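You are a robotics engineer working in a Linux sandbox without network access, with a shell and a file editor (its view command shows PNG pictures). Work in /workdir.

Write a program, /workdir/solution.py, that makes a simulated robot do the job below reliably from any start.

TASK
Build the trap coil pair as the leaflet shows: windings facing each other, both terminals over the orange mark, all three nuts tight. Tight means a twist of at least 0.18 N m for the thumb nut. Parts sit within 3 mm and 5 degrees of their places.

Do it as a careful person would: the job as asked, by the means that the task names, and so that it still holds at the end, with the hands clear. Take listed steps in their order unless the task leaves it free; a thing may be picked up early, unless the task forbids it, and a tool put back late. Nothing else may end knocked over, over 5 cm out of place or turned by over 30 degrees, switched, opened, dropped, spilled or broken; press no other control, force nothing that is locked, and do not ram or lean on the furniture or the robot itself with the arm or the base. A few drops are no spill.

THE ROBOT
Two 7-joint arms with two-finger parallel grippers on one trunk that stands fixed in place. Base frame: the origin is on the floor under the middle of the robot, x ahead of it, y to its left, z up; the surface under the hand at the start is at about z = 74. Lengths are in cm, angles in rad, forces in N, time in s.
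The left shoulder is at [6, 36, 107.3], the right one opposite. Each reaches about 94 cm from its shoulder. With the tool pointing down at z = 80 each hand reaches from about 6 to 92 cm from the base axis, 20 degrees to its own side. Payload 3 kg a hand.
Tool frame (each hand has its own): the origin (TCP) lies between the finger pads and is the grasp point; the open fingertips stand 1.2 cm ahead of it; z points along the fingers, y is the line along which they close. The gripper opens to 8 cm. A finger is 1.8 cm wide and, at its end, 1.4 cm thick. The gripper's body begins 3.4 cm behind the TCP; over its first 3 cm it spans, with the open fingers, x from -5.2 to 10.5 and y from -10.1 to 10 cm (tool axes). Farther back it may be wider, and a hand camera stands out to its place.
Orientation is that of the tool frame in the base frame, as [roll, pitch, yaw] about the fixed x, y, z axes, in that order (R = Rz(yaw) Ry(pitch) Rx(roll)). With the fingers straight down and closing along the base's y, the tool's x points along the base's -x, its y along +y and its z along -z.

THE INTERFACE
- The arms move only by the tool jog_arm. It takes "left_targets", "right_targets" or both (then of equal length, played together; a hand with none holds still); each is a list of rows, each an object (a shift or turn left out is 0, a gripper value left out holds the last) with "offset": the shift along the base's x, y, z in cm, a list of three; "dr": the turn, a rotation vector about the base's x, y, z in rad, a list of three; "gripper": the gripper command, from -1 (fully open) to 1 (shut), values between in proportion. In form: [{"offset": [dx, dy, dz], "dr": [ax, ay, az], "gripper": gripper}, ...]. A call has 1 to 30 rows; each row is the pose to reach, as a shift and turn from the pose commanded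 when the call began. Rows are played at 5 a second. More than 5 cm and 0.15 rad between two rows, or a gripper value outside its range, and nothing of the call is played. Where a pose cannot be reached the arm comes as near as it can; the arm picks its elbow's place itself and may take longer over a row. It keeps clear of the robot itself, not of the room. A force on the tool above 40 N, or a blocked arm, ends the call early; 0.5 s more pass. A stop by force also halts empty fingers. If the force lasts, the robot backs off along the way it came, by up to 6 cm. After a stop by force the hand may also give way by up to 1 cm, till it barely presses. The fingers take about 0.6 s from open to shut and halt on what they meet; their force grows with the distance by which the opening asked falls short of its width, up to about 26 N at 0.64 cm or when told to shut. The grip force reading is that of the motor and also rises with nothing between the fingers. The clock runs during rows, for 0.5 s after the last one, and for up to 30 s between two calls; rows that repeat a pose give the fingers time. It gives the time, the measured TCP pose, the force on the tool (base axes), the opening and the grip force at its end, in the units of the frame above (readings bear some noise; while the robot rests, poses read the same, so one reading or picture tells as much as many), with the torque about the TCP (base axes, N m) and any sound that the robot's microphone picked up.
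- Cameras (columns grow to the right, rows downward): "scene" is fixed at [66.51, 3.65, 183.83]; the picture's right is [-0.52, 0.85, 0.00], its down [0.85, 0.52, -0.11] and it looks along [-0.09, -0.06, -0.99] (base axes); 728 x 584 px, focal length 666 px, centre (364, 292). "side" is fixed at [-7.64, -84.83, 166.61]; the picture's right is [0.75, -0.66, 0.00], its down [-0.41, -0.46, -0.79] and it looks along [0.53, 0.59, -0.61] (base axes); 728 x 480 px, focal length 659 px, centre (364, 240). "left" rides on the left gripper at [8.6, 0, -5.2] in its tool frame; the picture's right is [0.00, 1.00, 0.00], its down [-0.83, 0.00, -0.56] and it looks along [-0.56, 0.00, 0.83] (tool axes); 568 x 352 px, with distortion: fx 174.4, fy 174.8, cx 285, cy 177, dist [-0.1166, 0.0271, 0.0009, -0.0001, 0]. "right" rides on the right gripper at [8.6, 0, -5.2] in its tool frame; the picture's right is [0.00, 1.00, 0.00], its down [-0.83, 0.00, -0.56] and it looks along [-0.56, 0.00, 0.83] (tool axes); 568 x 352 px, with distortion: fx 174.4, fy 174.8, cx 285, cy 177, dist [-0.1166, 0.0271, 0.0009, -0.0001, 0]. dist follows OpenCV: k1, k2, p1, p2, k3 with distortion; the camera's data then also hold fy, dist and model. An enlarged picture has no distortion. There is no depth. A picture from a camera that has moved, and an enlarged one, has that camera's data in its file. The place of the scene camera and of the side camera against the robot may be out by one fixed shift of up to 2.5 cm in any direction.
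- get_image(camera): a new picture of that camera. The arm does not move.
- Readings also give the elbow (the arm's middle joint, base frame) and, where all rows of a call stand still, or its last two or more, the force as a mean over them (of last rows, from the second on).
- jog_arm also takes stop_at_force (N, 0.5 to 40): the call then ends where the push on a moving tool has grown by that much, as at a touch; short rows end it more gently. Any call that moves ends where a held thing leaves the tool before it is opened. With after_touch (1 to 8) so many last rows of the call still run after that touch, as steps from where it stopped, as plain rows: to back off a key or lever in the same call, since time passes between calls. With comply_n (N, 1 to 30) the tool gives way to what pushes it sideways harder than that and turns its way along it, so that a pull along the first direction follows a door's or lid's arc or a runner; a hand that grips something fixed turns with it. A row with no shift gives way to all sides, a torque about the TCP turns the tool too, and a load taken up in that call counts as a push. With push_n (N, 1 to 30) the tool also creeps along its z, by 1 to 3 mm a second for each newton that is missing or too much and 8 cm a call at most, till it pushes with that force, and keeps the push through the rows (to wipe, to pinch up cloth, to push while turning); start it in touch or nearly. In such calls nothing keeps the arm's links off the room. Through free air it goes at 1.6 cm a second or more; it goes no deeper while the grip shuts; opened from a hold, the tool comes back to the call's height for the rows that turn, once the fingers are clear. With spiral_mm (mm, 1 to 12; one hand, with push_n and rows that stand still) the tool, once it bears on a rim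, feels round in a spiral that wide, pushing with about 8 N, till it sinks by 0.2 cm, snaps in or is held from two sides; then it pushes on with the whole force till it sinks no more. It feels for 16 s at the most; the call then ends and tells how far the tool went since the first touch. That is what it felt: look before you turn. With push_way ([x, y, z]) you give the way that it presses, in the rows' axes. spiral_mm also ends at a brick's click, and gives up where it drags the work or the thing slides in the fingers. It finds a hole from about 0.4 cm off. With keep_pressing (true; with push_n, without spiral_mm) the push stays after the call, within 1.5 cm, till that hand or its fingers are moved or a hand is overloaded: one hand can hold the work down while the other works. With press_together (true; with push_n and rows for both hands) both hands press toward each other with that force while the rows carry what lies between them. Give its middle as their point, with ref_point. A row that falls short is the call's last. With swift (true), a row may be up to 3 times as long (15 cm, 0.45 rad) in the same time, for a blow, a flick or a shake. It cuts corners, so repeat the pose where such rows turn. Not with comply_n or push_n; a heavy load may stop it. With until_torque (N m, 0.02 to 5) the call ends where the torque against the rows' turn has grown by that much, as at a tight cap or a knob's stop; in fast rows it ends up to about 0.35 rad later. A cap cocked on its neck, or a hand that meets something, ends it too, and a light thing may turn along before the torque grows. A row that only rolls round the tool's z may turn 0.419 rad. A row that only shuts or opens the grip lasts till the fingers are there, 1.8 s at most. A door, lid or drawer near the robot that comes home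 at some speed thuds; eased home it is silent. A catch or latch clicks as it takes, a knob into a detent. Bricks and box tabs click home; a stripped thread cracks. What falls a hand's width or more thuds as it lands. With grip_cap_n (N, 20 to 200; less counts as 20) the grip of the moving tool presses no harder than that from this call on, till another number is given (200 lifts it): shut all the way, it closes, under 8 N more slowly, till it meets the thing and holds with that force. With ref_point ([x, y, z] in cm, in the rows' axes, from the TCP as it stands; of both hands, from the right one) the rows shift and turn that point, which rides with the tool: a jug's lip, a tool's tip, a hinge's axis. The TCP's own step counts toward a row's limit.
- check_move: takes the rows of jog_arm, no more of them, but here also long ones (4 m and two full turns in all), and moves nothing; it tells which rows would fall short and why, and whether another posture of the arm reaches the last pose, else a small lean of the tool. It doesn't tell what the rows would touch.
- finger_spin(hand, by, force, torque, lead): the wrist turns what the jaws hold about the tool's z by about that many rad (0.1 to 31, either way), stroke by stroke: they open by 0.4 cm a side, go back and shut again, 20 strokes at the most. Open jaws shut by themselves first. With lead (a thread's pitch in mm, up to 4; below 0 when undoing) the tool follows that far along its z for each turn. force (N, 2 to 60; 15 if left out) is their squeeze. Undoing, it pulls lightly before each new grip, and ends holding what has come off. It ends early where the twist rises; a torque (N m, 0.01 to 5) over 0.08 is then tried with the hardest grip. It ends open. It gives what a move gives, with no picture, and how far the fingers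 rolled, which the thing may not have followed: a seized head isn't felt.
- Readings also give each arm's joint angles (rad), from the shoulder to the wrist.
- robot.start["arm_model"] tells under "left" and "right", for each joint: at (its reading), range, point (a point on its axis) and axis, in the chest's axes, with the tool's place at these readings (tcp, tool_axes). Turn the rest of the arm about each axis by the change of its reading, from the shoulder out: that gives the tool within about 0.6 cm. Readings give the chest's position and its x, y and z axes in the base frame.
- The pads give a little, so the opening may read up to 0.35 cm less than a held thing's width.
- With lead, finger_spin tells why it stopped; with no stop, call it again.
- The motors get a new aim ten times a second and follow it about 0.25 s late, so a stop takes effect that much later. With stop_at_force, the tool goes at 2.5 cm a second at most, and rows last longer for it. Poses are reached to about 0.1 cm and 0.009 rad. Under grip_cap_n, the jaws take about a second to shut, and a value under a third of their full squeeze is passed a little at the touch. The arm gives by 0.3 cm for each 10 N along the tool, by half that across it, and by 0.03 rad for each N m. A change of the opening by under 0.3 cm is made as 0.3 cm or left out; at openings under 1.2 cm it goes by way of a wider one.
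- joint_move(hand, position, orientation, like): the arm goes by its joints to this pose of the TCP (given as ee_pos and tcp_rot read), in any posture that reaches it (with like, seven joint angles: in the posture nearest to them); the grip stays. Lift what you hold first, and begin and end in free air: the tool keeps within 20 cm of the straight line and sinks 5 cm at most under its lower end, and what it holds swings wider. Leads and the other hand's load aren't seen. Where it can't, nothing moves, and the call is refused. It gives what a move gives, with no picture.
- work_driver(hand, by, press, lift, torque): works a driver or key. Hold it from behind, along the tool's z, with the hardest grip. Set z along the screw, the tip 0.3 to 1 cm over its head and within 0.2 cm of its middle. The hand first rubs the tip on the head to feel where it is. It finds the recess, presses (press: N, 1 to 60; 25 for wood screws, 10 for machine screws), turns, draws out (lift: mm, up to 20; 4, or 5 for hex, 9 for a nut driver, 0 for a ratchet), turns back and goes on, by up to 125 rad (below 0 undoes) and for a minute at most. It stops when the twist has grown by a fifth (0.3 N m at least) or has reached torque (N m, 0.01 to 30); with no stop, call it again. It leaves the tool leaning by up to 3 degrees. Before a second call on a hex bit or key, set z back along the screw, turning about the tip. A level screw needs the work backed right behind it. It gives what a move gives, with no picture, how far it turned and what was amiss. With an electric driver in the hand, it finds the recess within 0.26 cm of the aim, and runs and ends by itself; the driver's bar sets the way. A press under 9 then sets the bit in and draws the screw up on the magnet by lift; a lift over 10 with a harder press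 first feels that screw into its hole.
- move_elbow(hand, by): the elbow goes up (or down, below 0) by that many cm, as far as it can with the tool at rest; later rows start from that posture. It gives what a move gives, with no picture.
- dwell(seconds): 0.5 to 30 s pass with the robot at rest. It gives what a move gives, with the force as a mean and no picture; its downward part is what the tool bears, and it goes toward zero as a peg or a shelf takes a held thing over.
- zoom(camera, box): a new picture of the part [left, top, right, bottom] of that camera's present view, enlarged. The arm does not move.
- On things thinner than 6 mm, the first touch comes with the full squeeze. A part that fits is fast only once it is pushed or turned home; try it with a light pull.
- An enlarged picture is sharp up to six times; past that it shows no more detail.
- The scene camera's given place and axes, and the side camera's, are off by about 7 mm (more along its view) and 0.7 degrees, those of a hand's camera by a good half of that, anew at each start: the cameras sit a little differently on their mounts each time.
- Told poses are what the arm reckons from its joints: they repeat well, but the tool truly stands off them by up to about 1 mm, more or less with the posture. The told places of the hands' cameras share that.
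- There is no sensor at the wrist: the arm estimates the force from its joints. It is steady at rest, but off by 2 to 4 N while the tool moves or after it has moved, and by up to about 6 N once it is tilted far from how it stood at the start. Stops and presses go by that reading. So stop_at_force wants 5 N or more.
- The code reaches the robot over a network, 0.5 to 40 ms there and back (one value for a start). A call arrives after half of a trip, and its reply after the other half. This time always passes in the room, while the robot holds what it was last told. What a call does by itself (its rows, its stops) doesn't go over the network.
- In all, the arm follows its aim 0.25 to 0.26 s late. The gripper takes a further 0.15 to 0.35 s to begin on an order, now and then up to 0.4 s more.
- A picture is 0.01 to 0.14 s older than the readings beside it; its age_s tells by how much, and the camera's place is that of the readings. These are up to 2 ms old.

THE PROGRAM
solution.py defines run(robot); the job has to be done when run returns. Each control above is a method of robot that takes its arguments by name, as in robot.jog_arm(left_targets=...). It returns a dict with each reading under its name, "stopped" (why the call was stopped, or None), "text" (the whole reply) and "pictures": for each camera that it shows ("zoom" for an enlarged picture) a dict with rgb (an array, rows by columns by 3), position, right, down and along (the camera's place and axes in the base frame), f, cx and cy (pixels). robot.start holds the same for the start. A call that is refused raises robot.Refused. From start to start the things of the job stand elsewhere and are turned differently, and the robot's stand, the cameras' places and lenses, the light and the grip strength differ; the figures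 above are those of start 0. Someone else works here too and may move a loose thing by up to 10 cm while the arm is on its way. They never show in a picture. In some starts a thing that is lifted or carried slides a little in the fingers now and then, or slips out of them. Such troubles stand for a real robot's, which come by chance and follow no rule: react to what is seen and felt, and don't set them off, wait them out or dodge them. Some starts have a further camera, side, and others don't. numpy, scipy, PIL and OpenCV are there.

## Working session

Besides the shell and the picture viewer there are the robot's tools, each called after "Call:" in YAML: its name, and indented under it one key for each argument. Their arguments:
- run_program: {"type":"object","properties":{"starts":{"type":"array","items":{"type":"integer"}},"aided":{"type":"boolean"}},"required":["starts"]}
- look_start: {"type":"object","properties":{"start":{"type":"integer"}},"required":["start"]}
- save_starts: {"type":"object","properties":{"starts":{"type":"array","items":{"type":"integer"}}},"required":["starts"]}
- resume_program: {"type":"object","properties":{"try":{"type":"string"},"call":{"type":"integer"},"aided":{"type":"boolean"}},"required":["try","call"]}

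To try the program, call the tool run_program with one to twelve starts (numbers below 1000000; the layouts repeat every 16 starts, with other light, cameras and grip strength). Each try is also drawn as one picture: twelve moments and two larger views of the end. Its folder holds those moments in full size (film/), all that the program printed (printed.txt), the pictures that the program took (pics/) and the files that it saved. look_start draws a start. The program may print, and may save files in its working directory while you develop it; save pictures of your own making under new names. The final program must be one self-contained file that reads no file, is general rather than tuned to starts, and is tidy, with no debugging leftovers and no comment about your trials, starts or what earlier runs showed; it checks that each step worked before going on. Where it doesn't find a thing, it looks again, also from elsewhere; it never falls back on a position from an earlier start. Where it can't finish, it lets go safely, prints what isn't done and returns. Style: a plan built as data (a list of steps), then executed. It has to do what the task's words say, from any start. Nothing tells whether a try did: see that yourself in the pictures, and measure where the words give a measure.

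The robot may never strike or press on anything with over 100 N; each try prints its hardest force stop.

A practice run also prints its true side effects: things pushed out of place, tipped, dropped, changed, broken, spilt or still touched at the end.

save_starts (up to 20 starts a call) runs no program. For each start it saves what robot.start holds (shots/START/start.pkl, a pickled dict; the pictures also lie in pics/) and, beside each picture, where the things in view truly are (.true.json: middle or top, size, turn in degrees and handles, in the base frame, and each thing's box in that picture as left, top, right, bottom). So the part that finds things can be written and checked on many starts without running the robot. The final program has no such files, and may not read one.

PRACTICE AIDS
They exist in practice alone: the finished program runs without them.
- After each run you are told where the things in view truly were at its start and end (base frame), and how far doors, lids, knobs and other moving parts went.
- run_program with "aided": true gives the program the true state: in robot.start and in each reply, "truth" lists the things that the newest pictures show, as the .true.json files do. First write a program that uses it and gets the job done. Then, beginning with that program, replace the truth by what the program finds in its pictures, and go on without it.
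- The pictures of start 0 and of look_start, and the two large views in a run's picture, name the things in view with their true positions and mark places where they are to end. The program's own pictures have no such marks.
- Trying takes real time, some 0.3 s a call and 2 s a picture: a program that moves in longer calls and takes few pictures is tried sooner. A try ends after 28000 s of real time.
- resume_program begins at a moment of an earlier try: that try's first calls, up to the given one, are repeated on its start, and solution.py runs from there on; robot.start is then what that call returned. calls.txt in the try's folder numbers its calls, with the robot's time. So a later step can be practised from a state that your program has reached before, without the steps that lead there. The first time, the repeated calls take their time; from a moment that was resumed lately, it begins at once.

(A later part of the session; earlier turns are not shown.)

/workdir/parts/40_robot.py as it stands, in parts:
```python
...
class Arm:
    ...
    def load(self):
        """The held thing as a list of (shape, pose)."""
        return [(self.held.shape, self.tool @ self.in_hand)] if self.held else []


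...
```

```bash
cd /workdir && cat parts/60_job.py parts/70_plan.py dev/hook.py dev/build.sh dev/dv.py
```

```text
# ---------------------------------------------------------------- looking

FOUND, STILL_THERE = 0.47, 0.36  # least merit of a fit: of a new find, and of a thing where it is expected


class Job:
    def __init__(self, robot):
        self.robot, self.bench = robot, Bench()
        self.arms = [Arm(robot, side) for side in ("left", "right")]
        self.cameras = {arm: Camera(robot, arm.side, arm) for arm in self.arms}
        self.scene = Camera(robot, "scene")
        self.anchors = {}  # kind of coil: its pose as a hand's camera measured it

    def travel(self, arm, goal):
        """Go over everything to the level above a goal."""
        other = [(HAND, other.tool) for other in self.arms if other is not arm]
        for T in route(arm, goal, Obstacles(self.bench.bodies(arm.held) + other)):
            arm.move(T, step=2.5 if arm.held else ROW_SHIFT)

    def park(self):
        for arm in self.arms:
            if apart(arm.tool, arm.home) < 2:
                continue
            if self.bench.corner is None:
                arm.move(arm.home)
            else:
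                self.travel(arm, arm.home)

    def lookouts(self):
        """The scene camera with both hands out of its way, then each hand's camera from above the bench."""
        self.park()
        yield self.scene
        for x, y in ((45, 12), (58, 20), (52, -4)):
            for arm in self.arms:
                T = tool_pose((x, y * arm.sign, TABLE + 27, 0, 0, np.pi))
                arm.move(T) if self.bench.corner is None else self.travel(arm, T)
                yield self.cameras[arm]
                self.park()

    def survey(self, kinds=KINDS):
        """Bring the list of things up to date; what has gone from its place is looked for."""
        bench = self.bench
        for camera in self.lookouts():
            view = camera.view()
            if bench.corner is None:
                bench.corner = view.bench_corner()
            if bench.corner is None:
                continue
            if camera is self.scene:
                bench.things = [thing for thing in bench.things if self.confirm(camera, view, thing)]
            for kind in kinds:
                self.search(camera, view, kind)
            if not any(bench.missing(kind) for kind in kinds):
                return self.park()
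        raise Trouble("cannot find: " + ", ".join(kind.name for kind in kinds if bench.missing(kind)))

    def confirm(self, camera, view, thing):
        """Whether a thing is where it was, or out of this camera's sight."""
        others = self.bench.bodies(thing)
        if view.share_shown(*thing.body, others) < 0.15:
            return True
        span = (0.6, 0.6, 0, 0, 0, min(0.04, thing.kind.rests[0].play))
        for view in itertools.chain([view], (camera.view(*thing.body) for _ in range(1))):
            fit = view.fit(*thing.body, span, others)
            if merit(fit) > FOUND:
                thing.pose = fit.pose
                return True
        return False

    def search(self, camera, view, kind):
        """Add the missing things of a kind that this camera shows."""
        bench = self.bench
        if not bench.missing(kind):
            return
        shape = bench.shape_of(kind)
        for T, play in self.guesses(view, kind, shape):
            others = bench.bodies()
            if view.share_shown(shape, T, others) < (0.1 if kind.sign else 0.45):
                continue
            fit = camera.view(shape, T, 2.5).fit(shape, T, (1.3, 1.3, 0, 0, 0, play), others, count=6,
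                                                 loose=(0, 0, 2 * (shape.radius > 5), 0, 0, 0))
            if merit(fit) > FOUND:
                middle = apply(fit.pose, shape.middle)
                ray = middle - view.eye
                found = shift(*ray * (T[2, 3] - fit.pose[2, 3]) / ray[2]) @ fit.pose
                if all(np.linalg.norm(apply(t.pose, t.shape.middle) - middle) > 1.2 for t in bench.of(kind)):
                    bench.things.append(Thing(kind, found, shape))
                if not bench.missing(kind):
                    return

    def guesses(self, view, kind, shape):
        """Poses at which a thing of this kind may be, each with the play of its yaw."""
        bench = self.bench
        if kind is SPACER_KIND:
            for stand, x in itertools.product(bench.of(STAND_KIND), PEGS):
                yield stand.pose @ shift(x, 0, STAND_TOP), 0.0
        xs, ys = bench.corner[0, 3] + np.arange(1, 53, 0.3), bench.corner[1, 3] + np.arange(1, 78, 0.3)
        for rest in kind.rests:
            for T in view.spots(kind.sign or shape, rest.poses, xs, ys, bench.bodies(), kind.count + 3):
                yield T, rest.play

    def measure(self, arm, thing, span=1.3, yaw=0.1):
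        """Fix a thing's pose with a hand's camera."""
        others = self.bench.bodies(thing, arm.held) + (arm.load() if thing is not arm.held else [])
        yaw *= thing.pose[2, 2] < 0.5 or thing.kind.rests[0].play > 0
        fit = self.cameras[arm].view(*thing.body, span + 0.7).fit(*thing.body, (span, span, 0, 0, 0, yaw), others)
        if merit(fit) < STILL_THERE:
            raise Trouble(f"the {thing.kind.name} is not where it was")
        thing.pose = fit.pose

    def calibrate(self, side):
        """Find how a hand's camera truly sits, by rolling the hand above the nearer coil."""
        self.survey(COILS)
        arm = next(arm for arm in self.arms if arm.side == side)
        camera = self.cameras[arm]
        coil = max((self.bench.of(kind)[0] for kind in COILS), key=lambda thing: arm.sign * thing.pose[1, 3])
        yaw, views, poses = arm.middle_yaw(coil.pose @ DOWN), [], []
        for roll, height, span in ((0, 15, 5), (-90, 15, 2.5), (-90, 9.5, 2.5), (90, 9.5, 2.5), (90, 15, 2.5)):
            T = tool_pose((*coil.pose[:2, 3], TABLE + height, 0, 0, yaw + roll * DEG))
            if views:
                arm.move(T)
            else:
                self.travel(arm, T)
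            views.append(camera.view(*coil.body, span))
            fit = views[-1].fit(*coil.body, (span, span, 0, 0, 0, 0.1), loose=(0, 0, 1.5, 0.02, 0.02, 0), count=6)
            if merit(fit) < STILL_THERE:
                raise Trouble(f"the {coil.kind.name} is not where it was")
            poses.append(fit.pose)
            coil.pose = on_bench(poses[0])
        mount, coil.pose = fit_mount(views, poses, coil.shape)
        if min(merit(view.judge(*coil.body)) for view in views) < STILL_THERE:
            raise Trouble(f"the {side} camera's pictures do not agree")
        camera.mount, self.anchors[coil.kind] = mount, coil.pose

    def align_scene(self):
        """Find how the scene camera truly sits, from where the hands' cameras put the two coils."""
        self.bench.things = []
        self.survey(COILS)
        seen, true = (np.array([complex(*T[:2, 3]) for T in poses]) for poses in (
            [self.bench.of(kind)[0].pose for kind in COILS], [self.anchors[kind] for kind in COILS]))
        factor = (true[1] - true[0]) / (seen[1] - seen[0])
        if abs(factor - 1) > 0.07:
            self.calibrate("left")
            self.calibrate("right")
            raise Trouble("a coil was moved")
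        told = self.scene.seat
        foot = true[0] + factor * (complex(*told[:2, 3]) - seen[0])
        eye = foot.real, foot.imag, TABLE + abs(factor) * (told[2, 3] - TABLE)
        self.scene.mount = inv(told) @ pose(eye, (0, 0, np.angle(factor))) @ pose(rotvec=rotvec(told))
        self.bench = Bench()

    # ------------------------------------------------------------ handling

    def fit_in_hand(self, arm):
        """The held part's pose in the tool frame, as the hand's camera shows it."""
        part = arm.held
        T = arm.tool @ arm.in_hand
        spin = 0.12 if part.kind in COILS else 0
        fit = self.cameras[arm].view(part.shape, T, 1.2).fit(
            part.shape, T, (0.6, 0, 0.9, 0, 0.2, spin), loose=(0, 0.05, 0, 0.04, 0, 0.02), frame=arm.tool)
        if merit(fit) < STILL_THERE:
            raise Trouble(f"the {part.kind.name} does not sit right in the {arm.side} hand")
        return inv(arm.tool) @ fit.pose

    def pick(self, move):
        arm, part, kind = move.arm, move.part, move.part.kind
        in_part, opening = inv(part.pose) @ move.grasp, kind.width + 1.5
        arm.set_opening(opening)
        self.travel(arm, move.grasp)
        self.measure(arm, part)
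        grasp = part.pose @ in_part
        if np.isinf(column_cost(arm, grasp, opening, None, Obstacles([part.body]),
                                Obstacles(self.bench.bodies(part)))):
            raise Trouble(f"there is no room to take the {kind.name}")
        arm.move(at_level(arm, grasp, opening))
        if arm.move(grasp, guard=12, step=1.0):
            raise Trouble(f"the {arm.side} hand touched something on its way to the {kind.name}")
        arm.set_opening(0, grip_cap_n=kind.squeeze)
        if abs(arm.opening - kind.width) > 0.35:
            raise Trouble(f"the {arm.side} hand did not get hold of the {kind.name}")
        in_part = inv(part.pose) @ grasp @ move.in_hand
        self.measure(arm, part, span=0.5, yaw=0.06)
        arm.held, arm.in_hand = part, inv(arm.tool) @ part.pose @ in_part
        arm.sight_error = inv(self.fit_in_hand(arm)) @ arm.in_hand
        self.bench.things.remove(part)
        arm.move(raised(arm.tool, 2.5), step=0.7)

    def check_grip(self, arm):
        arm.in_hand = self.fit_in_hand(arm) @ arm.sight_error

    def aim(self, arm, target, symmetries, measured):
        """The turn of the held part with which the hand best puts it on a target."""
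        kind = arm.held.kind
        turned = best_goal(arm, kind, arm.in_hand, target, symmetries,
                           Obstacles([thing.body for thing in measured]), Obstacles(self.bench.bodies(*measured)))[1]
        if turned is None:
            raise Trouble(f"the {kind.name} cannot be put in its place as it is held")
        return turned

    def look_past_load(self, arm):
        """Shift the hand, if need be, until its camera sees enough of the base beside what it holds."""
        base, view, options = self.bench.base, self.cameras[arm].view(), []
        obstacles, load = Obstacles(self.bench.bodies()), (arm.held.shape, arm.in_hand)
        for x, y in itertools.product((0, -4, -8), (0, 5, -5)):
            step = shift(*arm.tool[:2, :2] @ (x, y))
            if np.isfinite(arm.strain(step @ arm.tool)) and leg_gap(arm, arm.tool, step @ arm.tool, load, obstacles) > 0.8:
                shown = view.share_shown(base.shape, inv(step) @ base.pose, arm.load())
                options.append((shown - 0.03 * np.hypot(x, y), step @ arm.tool))
        if options:
            arm.move(max(options, key=lambda option: option[0])[1], step=2.5)

    def insert(self, arm, seat):
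        """Lower the held part into its seat, feeling for the studs or the pocket where it stands on them."""
        base, kind = self.bench.base, arm.held.kind
        turned = self.aim(arm, base.pose @ seat, kind.symmetries, [base])
        self.travel(arm, base.pose @ seat @ turned @ inv(arm.in_hand))
        self.check_grip(arm)
        if kind in COILS:
            self.look_past_load(arm)
        self.measure(arm, base)
        goal = base.pose @ seat @ self.aim(arm, base.pose @ seat, kind.symmetries, [base]) @ inv(arm.in_hand)
        self.travel(arm, goal)
        entry = kind.entry - seat[2, 3]
        if arm.move(raised(goal, entry + 0.6), guard=10, step=1.0):
            raise Trouble(f"the {kind.name} touched something above its place")
        arm.settle(raised(goal, entry + 0.6), arm.in_hand[:3, 3])
        for guard in (7, 9, 12):
            arm.move(raised(arm.tool, goal[2, 3] - 0.3 - arm.tool[2, 3]), guard=guard, step=0.4)
            short = arm.tool[2, 3] - goal[2, 3]
            if short < 0.25:
                return
            if short > entry - 0.6:
                arm.jog([{}] * 3, push_n=7, spiral_mm=4, push_way=[0, 0, -1])
                if arm.tool[2, 3] - goal[2, 3] < 0.25:
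                    return
        raise Trouble(f"the {kind.name} does not go down")

    def release(self, arm):
        """Let go of the held part and take the hand up from it."""
        part, T = arm.held, arm.tool @ arm.in_hand
        arm.let_go(part.kind.width + 1.1)
        part.pose = T
        self.bench.things.append(part)
        arm.move(raised(arm.tool, 2.0), step=0.7)
        arm.move(at_level(arm, raised(arm.tool, 3.0), arm.opening), step=1.5)
        return part

    def put_down(self, arm):
        """Stand the held part on a free piece of the mat."""
        spot = self.bench.free_spot(arm.held)
        self.travel(arm, spot @ self.aim(arm, spot, axial(24), []) @ inv(arm.in_hand))
        self.check_grip(arm)
        goal = spot @ self.aim(arm, spot, axial(24), []) @ inv(arm.in_hand)
        self.travel(arm, goal)
        arm.move(raised(goal, -0.2), guard=7, step=0.5)
        self.release(arm)

    def offset_from_seat(self, arm, part, seat):
        """A part's pose in the frame of its seat, measured together with the base."""
        base = self.bench.base
        T = base.pose @ seat
        view = self.cameras[arm].view(base.shape, base.pose, 1.0)
        fit = view.fit(*base.body, (0.6, 0.6, 0, 0, 0, 0.05), [part.body])
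        if merit(fit) > STILL_THERE:
            base.pose = fit.pose
        on_axis = base.pose @ seat @ pose(rotvec=(0, 0, rotvec(inv(base.pose @ seat) @ part.pose)[2]))
        fit = self.cameras[arm].view(part.shape, on_axis, 1.5).fit(
            part.shape, raised(on_axis, 0.3), (0, 0, 0.9, 0, 0, 0), [base.body], loose=(0.03, 0.03, 0, 0.01, 0.01, 0))
        if merit(fit) < STILL_THERE:
            raise Trouble(f"the {part.kind.name} is not in its place")
        return inv(base.pose @ seat) @ fit.pose

    # ------------------------------------------------------------ steps

    def mount(self, name, kind, seat):
        """Bring a part of this kind to a seat, given in the base's frame."""
        bench = self.bench
        self.survey()
        move = best_move(bench, self.arms, bench.of(kind), bench.base.pose @ seat, kind.symmetries, True)
        if move is None:
            part = bench.of(kind)[0]
            move = best_move(bench, self.arms, [part], bench.free_spot(part), axial(24), False)
            if move is None:
                raise Trouble(f"neither hand can take the {kind.name}")
            self.pick(move)
            raise Trouble(f"the {kind.name} has to be taken afresh")
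        self.pick(move)
        self.insert(move.arm, seat)
        part = self.release(move.arm)
        offset = self.offset_from_seat(move.arm, part, seat)
        if np.linalg.norm(offset[:3, 3]) > 0.25:
            raise Trouble(f"the {kind.name} is not down in its place")
        bench.things.remove(part)
        bench.seat(name, kind, seat)

    def tighten(self, name):
        """Run a nut down its stud and tighten it."""
        bench = self.bench
        self.survey()
        base, seat = bench.base, bench.seated[name][1]
        home = shift(*seat[:2, 3], STACK_TOP)
        on_nut = shift(z=1.5) @ DOWN
        cost, arm, T = min(((arm.strain(T), arm, T) for arm in self.arms for S in axial(24)
                            for T in [base.pose @ seat @ S @ on_nut]), key=lambda option: option[0])
        if np.isinf(cost):
            raise Trouble(f"neither hand reaches {name}")
        in_base = inv(base.pose) @ T
        arm.set_opening(4.0)
        self.travel(arm, T)
        self.measure(arm, base)
        arm.move(at_level(arm, base.pose @ in_base, arm.opening))
        if arm.move(base.pose @ in_base, guard=12, step=0.5):
            raise Trouble(f"the {arm.side} hand touched something on its way to {name}")
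        arm.settle(base.pose @ in_base, np.zeros(3))
        for _ in range(6):
            arm.read(self.robot.finger_spin(hand=arm.side, by=25, force=15, torque=TIGHT, lead=PITCH))
            height = arm.tool[2, 3] - 1.5 - TABLE - STACK_TOP
            if arm.stopped or height < -0.15:
                break
            arm.settle(tool_pose((*(base.pose @ in_base)[:2, 3], arm.tool[2, 3], 0, 0, arm.coordinates(arm.tool)[5])),
                       np.zeros(3))
        stopped = arm.stopped
        arm.move(raised(arm.tool, 4.0), step=1.0)
        if "twist" not in stopped or abs(height) > 0.2:
            raise Trouble(f"{name} did not come tight on the coil: {stopped}")
        bench.seat(name, NUT_KIND, home)

    def make_safe(self):
        """Put down what is held and take the hands up, open."""
        for arm in self.arms:
            if arm.held:
                self.put_down(arm)
            elif lowest(hand_at(arm, arm.tool, arm.opening)) < LEVEL - 1:
                if arm.opening < 3.0:
                    arm.set_opening(3.6)
                arm.move(at_level(arm, arm.tool, arm.opening), step=1.0)


# ---------------------------------------------------------------- the plan

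TIGHT, PITCH = 0.3, 1.0  # N m; mm
NUT_START = STUD_TOP - 1.0  # a nut slides this far down before its thread takes
ATTEMPTS = 5

Step = namedtuple("Step", "title action arguments")


def mount_step(name, kind, x=0.0, y=0.0, z=0.0):
    return Step(f"put on {name}", Job.mount, (name, kind, shift(x, y, z)))


PLAN = [
    Step("calibrate the left camera", Job.calibrate, ("left",)),
    Step("calibrate the right camera", Job.calibrate, ("right",)),
    Step("align the scene camera", Job.align_scene, ()),
    mount_step("the lower coil", LOWER_COIL, z=PLATE_TOP),
    mount_step("the cell", CELL_KIND, z=POCKET_FLOOR),
    *(mount_step(f"spacer {k}", SPACER_KIND, *stud, PLATE_TOP + FLANGE) for k, stud in enumerate(STUDS, 1)),
    mount_step("the upper coil", UPPER_COIL, z=STACK_TOP - COIL_HEIGHT),
    *(mount_step(f"nut {k}", NUT_KIND, *stud, NUT_START) for k, stud in enumerate(STUDS, 1)),
    *(Step(f"tighten nut {k}", Job.tighten, (f"nut {k}",)) for k in (1, 2, 3)),
    Step("take the hands away", Job.park, ()),
]


def attempt(title, action, *arguments):
    try:
        action(*arguments)
    except (Trouble, arguments[0].robot.Refused) as trouble:
        print(f"{title}: {trouble}")
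        return False
    return True


def carry_out(job, step):
    for _ in range(ATTEMPTS):
        if attempt(step.title, step.action, job, *step.arguments):
            return True
        any(attempt("making safe", Job.make_safe, job) for _ in range(3))
    return False


def run(robot):
    job = Job(robot)
    for done, step in enumerate(PLAN):
        if not carry_out(job, step):
            attempt("taking the hands away", Job.park, job)
            print("Not done: " + "; ".join(step.title for step in PLAN[done:]))
            return
    print("The coil pair is built.")


# ======== dev only
import os, pickle, time, traceback, sys
np.set_printoptions(precision=2, suppress=True, linewidth=200)
_L = {'n': 0, 'clock': 0.0, 'truth': None, 'f': None}
def log(*a):
    if _L['f'] is None: _L['f'] = open('log.txt', 'w')
    print(f"[{_L['clock']:.0f}]", *a, file=_L['f'], flush=True)
def desc(T): return None if T is None else f"{T[:3,3]} {Rotation.from_matrix(T[:3,:3]).as_euler('xyz',degrees=True).round(1)}"
def _name(shape):
    for k in KINDS:
        if k.shape is shape: return k.name.replace(' ', '_')
    return 'assembly'
def _overlay(view, shape, T, others):
    im = view.rgb.copy()
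    if T is None: return im
    p, w = view.contour(shape, T, others, 5)
    if not len(p): return im
    W = apply(T, p); slack = max(1, .04 * view.pixels_per_cm(apply(T, shape.middle)))
    n, o, s = view.edge_offsets(W, w @ T[:3, :3].T, slack + .5)
    for q, ok in zip(view.project(W), (s > 0) & (abs(o) < slack)):
        cv2.circle(im, tuple(np.round(q * 16).astype(int).tolist()), 10, (0, 255, 255) if ok else (255, 0, 0), -1, cv2.LINE_AA, 4)
    return im
_fit = View.fit
def _fit2(self, shape, T, span, others=(), **kw):
    t = time.process_time(); f = _fit(self, shape, T, span, others, **kw); who = sys._getframe(1).f_code.co_name
    if who == 'confirm' and merit(f) > FOUND + .1: return f
    _L['n'] += 1; tag = f"{_L['n']:03d}_{who}_{_name(shape)}"
    cv2.imwrite(f'dbg_{tag}.jpg', _overlay(self, shape, f.pose if f.pose is not None else T, others)[..., ::-1])
    d = '' if f.pose is None else f"d{f.pose[:3,3]-T[:3,3]} r{np.degrees(rotvec(f.pose@inv(T))).round(1)}"
    log(' fit', tag, desc(f.pose), d, f'e{f.edges:.2f} c{f.colour:.2f} s{f.seen:.2f} m{merit(f):.2f} {time.process_time()-t:.1f}s')
    if SAVE:
        pickle.dump(dict(pic=self.pic, mount=inv(self.told) @ self.camera, mat=self.mat, tool=self.blockers[0][1] if self.blockers else None, opening=self.opening,
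                     name=_name(shape), seated=[(k.name, S) for k, S in _L['job'].bench.seated.values()], T=T, span=span, kw=kw, fit=tuple(f), truth=self.truth,
                     others=[(_name(s) if s is not FIXTURES else 'fixtures', P) for s, P in others]), open(f'dbg_{tag}.pkl', 'wb'))
    return f
View.fit = _fit2
_vinit = View.__init__
def _vinit2(self, picture, *a): _vinit(self, picture, *a); self.pic = picture; self.truth = _L['truth']; self.opening = None
View.__init__ = _vinit2
_cview = Camera.view
def _cview2(self, *a, **k):
    v = _cview(self, *a, **k); v.opening = self.arm.opening if self.arm else None; return v
Camera.view = _cview2
class _Robot:
    def __init__(s, r): s._r = r; s.start = r.start; s.Refused = r.Refused
    def __getattr__(s, name):
        def call(**kw):
            r = getattr(s._r, name)(**kw); _L['clock'] = r.get('clock', _L['clock']); _L['truth'] = r.get('truth')
            if name in ('jog_arm', 'finger_spin'):
                h = kw.get('hand') or ('left' if 'left_targets' in kw else 'right'); rows = kw.get(h + '_targets', [])
                o = {k: v for k, v in kw.items() if not k.endswith('targets')}
                extra = [l for l in r['text'].split('\n') if not l.startswith(('clock', 'left', 'right', 'chest', 'stops so far', 'stopped')) and l.strip()]
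                if o or r['stopped'] or extra or (rows and 'gripper' in rows[0]) or VERBOSE:
                    log('  ', h[0], len(rows), o or '', r[h + '_ee_pos'], r[h + '_tcp_rot'], 'F', r[h + '_ft_force'], 'op', r[h + '_opening'], (r['stopped'] or '')[:110], str(extra)[:300] if extra else '')
            return r
        return call
def _wrap(cls, name, show=None):
    f = getattr(cls, name)
    def g(self, *a, **k):
        log(name, show(self, *a) if show else ''); return f(self, *a, **k)
    setattr(cls, name, g)
_wrap(Job, 'pick', lambda s, m: f"{m.arm.side} {m.part.kind.name} {desc(m.part.pose)} tool {m.arm.coordinates(m.grasp)}")
for _n in ('insert', 'release', 'put_down', 'make_safe'): _wrap(Job, _n)
_cg = Job.check_grip
def _cg2(self, arm):
    old = arm.in_hand; _cg(self, arm); log('  grip change', arm.in_hand[:3, 3] - old[:3, 3], np.degrees(rotvec(arm.in_hand @ inv(old))).round(1))
Job.check_grip = _cg2
_of = Job.offset_from_seat
def _of2(self, *a):
    o = _of(self, *a); log('  offset', desc(o)); return o
Job.offset_from_seat = _of2
_fm = fit_mount
def fit_mount(*a):
    m, T = _fm(*a); log('mount', m[:3, 3], np.degrees(rotvec(m)), desc(T)); return m, T
_bm = best_move
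def best_move(*a):
    t = time.process_time(); m = _bm(*a); log(f'best_move {time.process_time()-t:.1f}s', m is not None); return m
_attempt = attempt
def attempt(title, action, *arguments):
    _L['job'] = arguments[0]; log('==', title)
    def act(*a):
        try: action(*a)
        except Exception as e: log('TROUBLE', repr(e), ' < '.join(f.name for f in traceback.extract_tb(e.__traceback__)[::-1][:5])); raise
    return _attempt(title, act, *arguments)
_run = run
def run(robot):
    _run(_Robot(robot)); log('end')
SAVE, VERBOSE = True, False
#!/bin/bash
# build.sh [final | python line appended to the dev build]
cd /workdir
cat parts/*.py > solution.py
if [ "$1" != final ]; then cat dev/hook.py >> solution.py; echo "$1" >> solution.py; fi
python -c "import solution" && rm -rf __pycache__
import sys,glob,pickle,time,json,os; sys.path.insert(0,'/workdir/dev')
for _f in sorted(glob.glob('/workdir/parts/*.py')): exec(compile(open(_f).read(),_f,'exec'),globals())
from mont import mont
np.set_printoptions(precision=3,suppress=True,linewidth=200)
def overlay(view,items,others=(),mag=1,crop=None):
    im=cv2.resize(view.rgb,None,fx=mag,fy=mag,interpolation=cv2.INTER_CUBIC) if mag!=1 else view.rgb.copy()
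    allp=[]
    for shape,T in items:
        if T is None: continue
        p,w=view.contour(shape,T,others,4)
        if not len(p): continue
        W=apply(T,p); slack=max(1,.04*view.pixels_per_cm(apply(T,shape.middle)))
        n,o,s=view.edge_offsets(W,w@T[:3,:3].T,slack+.5); uv=view.project(W); allp.append(uv)
        for q,ok in zip((uv+.5)*mag-.5,(s>0)&(abs(o)<slack)):
            cv2.circle(im,tuple(np.round(q*16).astype(int).tolist()),12,(0,255,255) if ok else (255,0,0),-1,cv2.LINE_AA,4)
    if crop and allp:
        uv=np.vstack(allp)*mag; c=(uv.min(0)+uv.max(0))/2
        im=cv2.getRectSubPix(im,crop,tuple(c.tolist()))
    return im
def desc(T): return None if T is None else (T[:3,3].round(2).tolist(),Rotation.from_matrix(T[:3,:3]).as_euler('xyz',degrees=True).round(1).tolist())
def fdesc(f): return f'{desc(f.pose)} e{f.edges:.2f} c{f.colour:.2f} n{f.seen}'
```

View /workdir/start0/pics/000_scene.png

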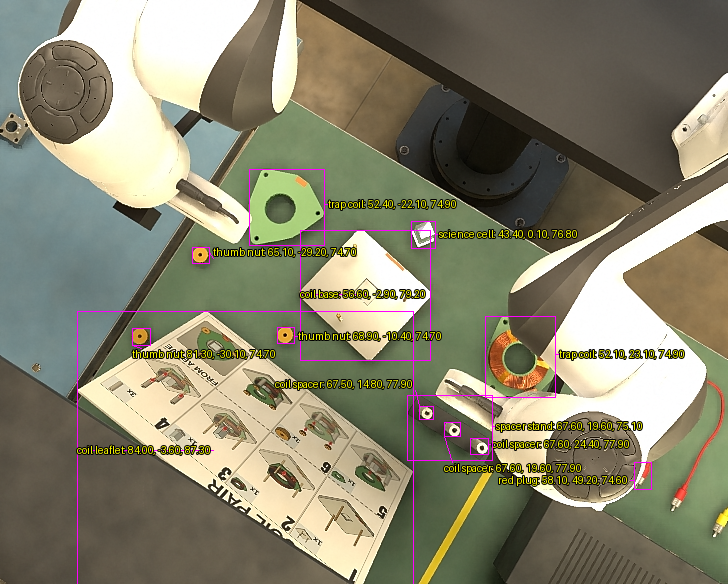

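```bash
cd /workdir && cut -c1-260 runs/011_start1/log.txt | grep -v "every row" | head -30; tail -45 solution.py; df -h . | tail -1; du -sh runs
```

```text
(50, -5, 80) 30 45 0 roll 147 str 38 36 | right hand would fall short: row 5, 6 (row 5: joint 7 at its end (1 is at the shoulder); short by 0.1 cm and 0.471 rad; another posture of the arm reaches the last pose)
(50, -5, 80) 30 225 180 roll 143 str 57 57 | right hand would fall short: row 5, 6, 7 (row 5: joint 2, 7 at its end (1 is at the shoulder); short by 0.3 cm and 0.75 rad; another posture of the arm reaches the last pose)
(50, -5, 80) 42 225 180 roll 143 str 61 61 | right hand would fall short: row 5, 6, 7 (row 5: joint 2, 7 at its end (1 is at the shoulder); short by 0.3 cm and 0.75 rad; another posture of the arm reaches the last pose)
(50, -5, 80) 42 270 180 roll 179 str 56 55 | right hand would fall short: row 5, 6 (row 5: joint 2, 7 at its end (1 is at the shoulder); short by 0.2 cm and 0.227 rad; another posture of the arm reaches the last pose)
(50, -5, 80) 54 225 180 roll 143 str 66 65 | right hand would fall short: row 5, 6, 7 (row 5: joint 2, 7 at its end (1 is at the shoulder); short by 0.2 cm and 0.733 rad; another posture of the arm reaches the last pose)
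(50, -5, 80) 54 270 180 roll 178 str 59 58 | right hand would fall short: row 5, 6 (row 5: joint 2, 7 at its end (1 is at the shoulder); short by 0.1 cm and 0.279 rad; another posture of the arm reaches the last pose)
(70, -8, 82) 30 45 0 roll 160 str 54 53 | right hand would fall short: row 5, 6 (row 5: joint 7 at its end (1 is at the shoulder); short by 0.3 cm and 0.489 rad; another posture of the arm reaches the last pose)
(70, -8, 82) 30 225 180 roll 154 str 72 72 | right hand would fall short: row 5, 6, 7 (row 5: joint 2, 7 at its end (1 is at the shoulder); short by 0.4 cm and 0.803 rad; another posture of the arm reaches the last pose)
(70, -8, 82) 42 45 0 roll 161 str 52 50 | right hand would fall short: row 5, 6 (row 5: joint 7 at its end (1 is at the shoulder); short by 0.3 cm and 0.279 rad; another posture of the arm reaches the last pose)
(70, -8, 82) 42 180 0 roll -65 str 76 76 | right hand would fall short: row 6, 7 (row 6: the arm is stretched; short by 2.6 cm and 0.105 rad; no clear posture reaches the last pose from here; it does with the tool turned by [0.279, -0.367, -0.244] rad about th
(70, -8, 82) 42 180 180 roll 115 str 76 76 | right hand would fall short: row 6, 7 (row 6: the arm is stretched; short by 2.5 cm and 0.436 rad; no clear posture reaches the last pose from here; it does with the tool turned by [0.279, -0.367, -0.244] rad about 
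(70, -8, 82) 42 225 0 roll -27 str 76 77 | right hand would fall short: row 6, 7 (row 6: the arm is stretched; short by 2.7 cm and 0.157 rad; no clear posture reaches the last pose from here; it does with the tool turned by [0.367, -0.367, 0.0] rad about the b
(70, -8, 82) 42 225 180 roll 153 str 76 77 | right hand would fall short: row 5, 6, 7 (row 5: joint 2, 7 at its end (1 is at the shoulder); short by 0.6 cm and 0.838 rad; no clear posture reaches the last pose from here; it does with the tool turned by [0.367,
(70, -8, 82) 54 180 0 roll -64 str 80 80 | right hand would fall short: row 5, 6, 7 (row 5: the arm is stretched; short by 1.2 cm and 0.052 rad; no clear posture reaches the last pose from here)
(70, -8, 82) 54 180 180 roll 116 str 80 80 | right hand would fall short: row 5, 6, 7 (row 5: the arm is stretched; short by 1.2 cm and 0.192 rad; no clear posture reaches the last pose from here)
(70, -8, 82) 54 225 0 roll -28 str 80 80 | right hand would fall short: row 5, 6, 7 (row 5: the arm is stretched; short by 1.4 cm and 0.087 rad; no clear posture reaches the last pose from here)
(70, -8, 82) 54 225 180 roll 152 str 80 80 | right hand would fall short: row 5, 6, 7 (row 5: joint 2, 7 at its end (1 is at the shoulder); short by 0.5 cm and 0.855 rad; no clear posture reaches the last pose from here)
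]


def attempt(title, action, *arguments):
    try:
        action(*arguments)
    except (Trouble, arguments[0].robot.Refused) as trouble:
        print(f"{title}: {trouble}")
        return False
    return True


def carry_out(job, step):
    for _ in range(ATTEMPTS):
        if attempt(step.title, step.action, job, *step.arguments):
            return True
        any(attempt("making safe", Job.make_safe, job) for _ in range(3))
    return False


def run(robot):
    job = Job(robot)
    for done, step in enumerate(PLAN):
        if not carry_out(job, step):
            attempt("taking the hands away", Job.park, job)
            print("Not done: " + "; ".join(step.title for step in PLAN[done:]))
            return
    print("The coil pair is built.")
def run(robot):
    job=Job(robot); job.park(); arm=job.arms[1]
    arm.move(tool_pose((52,-12,96,0,0,np.pi)))
    out=open('log.txt','w'); first=True
    for place in ((50,-5,80),(70,-8,82)):
      for lean in (30,42,54):
        for d in range(0,360,45):   # direction the fingers point to
          res=[]
          for cam in (0,180):
            ax=np.array([np.sin(d*DEG),-np.cos(d*DEG)])*lean*DEG
            T=tool_pose((*place,*ax,(d+cam)*DEG))
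            a,b=arm.coordinates(arm.tool),arm.coordinates(raised(T,12))
            P=[tool_pose(a+(b-a)*s) for s in np.linspace(0,1,7)[1:]]+[T]
            r=robot.check_move(right_targets=[dict(offset=(Q[:3,3]-arm.tool[:3,3]).tolist(),dr=rotvec(Q@inv(arm.tool)).tolist()) for Q in P])
            if first: print(r.keys(),r['text'],file=out); first=False
            t=' '.join(l for l in r['text'].split('\n') if not l.startswith(('clock','left','right_','chest')))
            print(place,lean,d,cam,'roll',round((b[5]-arm.middle_yaw(T))/DEG),'str',round(arm.stretch(T)),round(arm.stretch(raised(T,12))),'|',t[:260],file=out,flush=True)
/dev/vda        252G  1.9G   80G   3% /
355M	runs
```

```bash
cd /workdir && python -c "
import pickle,numpy as np
s=pickle.load(open('shots/1/start.pkl','rb'))
print(s.keys())
print(s['arm_model'])
print(s['text'][:3000])
"
```

```text
dict_keys(['stopped', 'text', 'clock', 'left_ee_pos', 'left_tcp_rot', 'left_ft_force', 'left_ft_torque', 'left_opening', 'left_grasp_force', 'left_joint angles', 'left_elbow', 'right_ee_pos', 'right_tcp_rot', 'right_ft_force', 'right_ft_torque', 'right_opening', 'right_grasp_force', 'right_joint angles', 'right_elbow', 'chest position', 'chest axes', 'pictures', 'arm_model'])
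{'left': {'at': [0.28449, -0.08727, 0.10594, 2.06193, 0.00995, 1.16623, 0.38711], 'range': [[-2.86234, 2.86234], [-1.72788, 1.72788], [-2.86234, 2.86234], [0.10472, 3.03687], [-2.86234, 2.86234], [-0.57596, 3.12414], [-3.64774, 2.07694]], 'point': [[6.0, 36.0, 0.0], [6.0, 36.0, 0.0], [3.36, 36.77, 31.48], [10.95, 33.64, 32.19], [46.63, 19.04, 24.67], [46.63, 19.04, 24.67], [54.79, 15.73, 13.97]], 'axis': [[0.0, 0.0, -1.0], [0.2807, 0.9598, 0.0], [0.0837, -0.0245, -0.9962], [0.3803, 0.9248, 0.0092], [-0.8516, 0.3463, 0.3934], [0.3768, 0.9263, 0.0002], [-0.0003, -0.0001, 1.0]], 'slides': [False, False, False, False, False, False, False], 'tcp': [54.79, 15.73, 3.97], 'tool_axes': [[-1.0, -0.0007, -0.0003], [-0.0007, 1.0, 0.0001], [0.0003, 0.0001, -1.0]]}, 'right': {'at': [0.0761, 0.03578, 0.03508, 2.05739, -0.00105, 1.04982, 0.11118], 'range': [[-2.86234, 2.86234], [-1.72788, 1.72788], [-2.86234, 2.86234], [0.10472, 3.03687], [-2.86234, 2.86234], [-0.57596, 3.12414], [-3.64774, 2.07694]], 'point': [[6.0, -36.0, 0.0], [6.0, -36.0, 0.0], [7.13, -35.91, 31.58], [15.32, -35.0, 31.28], [52.49, -30.84, 19.28], [52.49, -30.84, 19.28], [61.22, -29.86, 8.57]], 'axis': [[0.0, 0.0, 1.0], [-0.076, 0.9971, 0.0], [0.0357, 0.0027, 0.9994], [-0.1109, 0.9938, 0.0013], [0.8613, 0.0967, -0.4989], [-0.1114, 0.9938, 0.0004], [-0.0014, 0.0002, -1.0]], 'slides': [False, False, False, False, False, False, False], 'tcp': [61.2, -29.85, -1.44], 'tool_axes': [[-1.0, -0.0004, 0.0014], [-0.0004, 1.0, 0.0002], [-0.0014, 0.0002, -1.0]]}}
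clock: 0.0
left_ee_pos: [54.78, 15.74, 111.28]
left_tcp_rot: [-3.141, 0.0, -3.14]
left_ft_force: [0.0, 0.0, 0.0]
left_ft_torque: [0.0, 0.0, 0.0]
left_opening: 7.99
left_grasp_force: 0.1
left_joint angles: [0.284, -0.087, 0.106, 2.061, 0.01, 1.166, 0.387]
left_elbow: [10.9, 33.6, 139.52]
right_ee_pos: [61.21, -29.82, 105.86]
right_tcp_rot: [3.141, -0.002, -3.141]
right_ft_force: [0.0, 0.0, 0.0]
right_ft_torque: [0.0, 0.0, 0.0]
right_opening: 7.99
right_grasp_force: 0.1
right_joint angles: [0.077, 0.037, 0.035, 2.058, -0.002, 1.051, 0.112]
right_elbow: [15.3, -35.0, 138.6]
chest position: [0.0, -0.0, 107.31]
chest axes: [[1.0, 0.0004, 0.0], [-0.0004, 1.0, 0.0], [0.0, 0.0, 1.0]]
```

```bash
cd /workdir && ls runs/010_start1 | head -80 | tr '\n' ' '; grep -n "cell" runs/010_start1/log.txt | cut -c1-200 | head -30; dev/build.sh ""
```

```text
calls.txt dbg_001_search_upper_coil.jpg dbg_001_search_upper_coil.pkl dbg_002_search_lower_coil.jpg dbg_002_search_lower_coil.pkl dbg_003_calibrate_lower_coil.jpg dbg_003_calibrate_lower_coil.pkl dbg_004_calibrate_lower_coil.jpg dbg_004_calibrate_lower_coil.pkl dbg_005_calibrate_lower_coil.jpg dbg_005_calibrate_lower_coil.pkl dbg_006_calibrate_lower_coil.jpg dbg_006_calibrate_lower_coil.pkl dbg_007_calibrate_lower_coil.jpg dbg_007_calibrate_lower_coil.pkl dbg_008_confirm_lower_coil.jpg dbg_008_confirm_lower_coil.pkl dbg_009_confirm_lower_coil.jpg dbg_009_confirm_lower_coil.pkl dbg_010_search_lower_coil.jpg dbg_010_search_lower_coil.pkl dbg_011_calibrate_upper_coil.jpg dbg_011_calibrate_upper_coil.pkl dbg_012_calibrate_upper_coil.jpg dbg_012_calibrate_upper_coil.pkl dbg_013_calibrate_upper_coil.jpg dbg_013_calibrate_upper_coil.pkl dbg_014_calibrate_upper_coil.jpg dbg_014_calibrate_upper_coil.pkl dbg_015_calibrate_upper_coil.jpg dbg_015_calibrate_upper_coil.pkl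 dbg_016_search_upper_coil.jpg dbg_016_search_upper_coil.pkl dbg_017_search_lower_coil.jpg dbg_017_search_lower_coil.pkl dbg_018_search_leaflet.jpg dbg_018_search_leaflet.pkl dbg_019_search_assembly.jpg dbg_019_search_assembly.pkl dbg_020_search_upper_coil.jpg dbg_020_search_upper_coil.pkl dbg_021_search_lower_coil.jpg dbg_021_search_lower_coil.pkl dbg_022_search_spacer_stand.jpg dbg_022_search_spacer_stand.pkl dbg_023_search_spacer.jpg dbg_023_search_spacer.pkl dbg_024_search_spacer.jpg dbg_024_search_spacer.pkl dbg_025_search_spacer.jpg dbg_025_search_spacer.pkl dbg_026_search_nut.jpg dbg_026_search_nut.pkl dbg_027_search_nut.jpg dbg_027_search_nut.pkl dbg_028_search_nut.jpg dbg_028_search_nut.pkl dbg_029_search_cell.jpg dbg_029_search_cell.pkl dbg_030_measure_lower_coil.jpg dbg_030_measure_lower_coil.pkl dbg_031_measure_lower_coil.jpg dbg_031_measure_lower_coil.pkl dbg_032_fit_in_hand_lower_coil.jpg dbg_032_fit_in_hand_lower_coil.pkl dbg_033_fit_in_hand_lower_coil.jpg dbg_033_fit_in_hand_lower_coil.pkl dbg_034_measure_assembly.jpg dbg_034_measure_assembly.pkl dbg_035_offset_from_seat_assembly.jpg dbg_035_offset_from_seat_assembly.pkl dbg_036_offset_from_seat_lower_coil.jpg dbg_036_offset_from_seat_lower_coil.pkl dbg_037_confirm_cell.jpg dbg_037_confirm_cell.pkl dbg_038_measure_cell.jpg dbg_038_measure_cell.pkl dbg_039_measure_cell.jpg dbg_039_measure_cell.pkl dbg_040_fit_in_hand_cell.jpg 35:[54]  fit 029_search_cell [ 80.45 -25.01  74.  ] [ 0.   0.  23.2] d[-0.85 -0.26  0.  ] r[ 0.   0.  23.2] e0.70 c0.69 s1.00 m0.57 0.2s
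56:[105] == put on the cell
57:[109]  fit 037_confirm_cell [ 80.35 -25.01  74.  ] [ 0.   0.  21.8] d[-0.1   0.01  0.  ] r[ 0.   0.  -1.4] e0.66 c0.71 s1.00 m0.55 0.0s
59:[109] pick right cell [ 80.35 -25.01  74.  ] [ 0.   0.  21.8] tool [ 80.3  -25.03  79.2    0.06  -0.16   3.52]
61:[115]  fit 038_measure_cell [ 80.46 -24.97  74.  ] [ 0.   0.  24.5] d[0.11 0.03 0.  ] r[0.  0.  2.7] e0.89 c0.93 s1.00 m0.85 0.2s
64:[123]  fit 039_measure_cell [ 80.42 -24.91  74.  ] [ 0.   0.  24.5] d[-0.04  0.06  0.  ] r[ 0.  0. -0.] e0.80 c0.92 s0.95 m0.76 0.1s
65:[123]  fit 040_fit_in_hand_cell [ 80.52 -24.87  73.98] [-0.4 -1.9 24.9] d[ 0.11  0.04 -0.02] r[ 0.5 -1.9  0.4] e0.87 c0.95 s0.95 m0.84 0.1s
68:[126] TROUBLE Trouble('the cell slipped out of the right hand') read < jog < glide < move < travel
72:[129] == put on the cell
73:[133]  fit 041_search_cell [ 82.74 -23.26  74.  ] [ 0.   0.  27.1] d[-0.36 -0.31  0.  ] r[ 0.   0.  27.1] e0.25 c0.68 s1.00 m0.20 0.2s
74:[133]  fit 042_search_cell [ 93.41 -25.43  74.  ] [0.  0.  3.7] d[ 0.71 -0.08  0.  ] r[0.  0.  3.7] e0.28 c0.85 s0.57 m0.25 0.2s
75:[133]  fit 043_search_cell [ 81.88 -24.22  75.55] [-180.    86.3 -155.8] d[-0.01 -0.54  0.  ] r[-0.   0.   9.2] e0.75 c0.78 s1.00 m0.65 0.2s
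78:[133] TROUBLE Trouble('neither hand can take the cell') mount < act
81:[133] == put on the cell
84:[133] TROUBLE Trouble('neither hand can take the cell') mount < act
87:[133] == put on the cell
90:[133] TROUBLE Trouble('neither hand can take the cell') mount < act
93:[133] == put on the cell
96:[133] TROUBLE Trouble('neither hand can take the cell') mount < act
```

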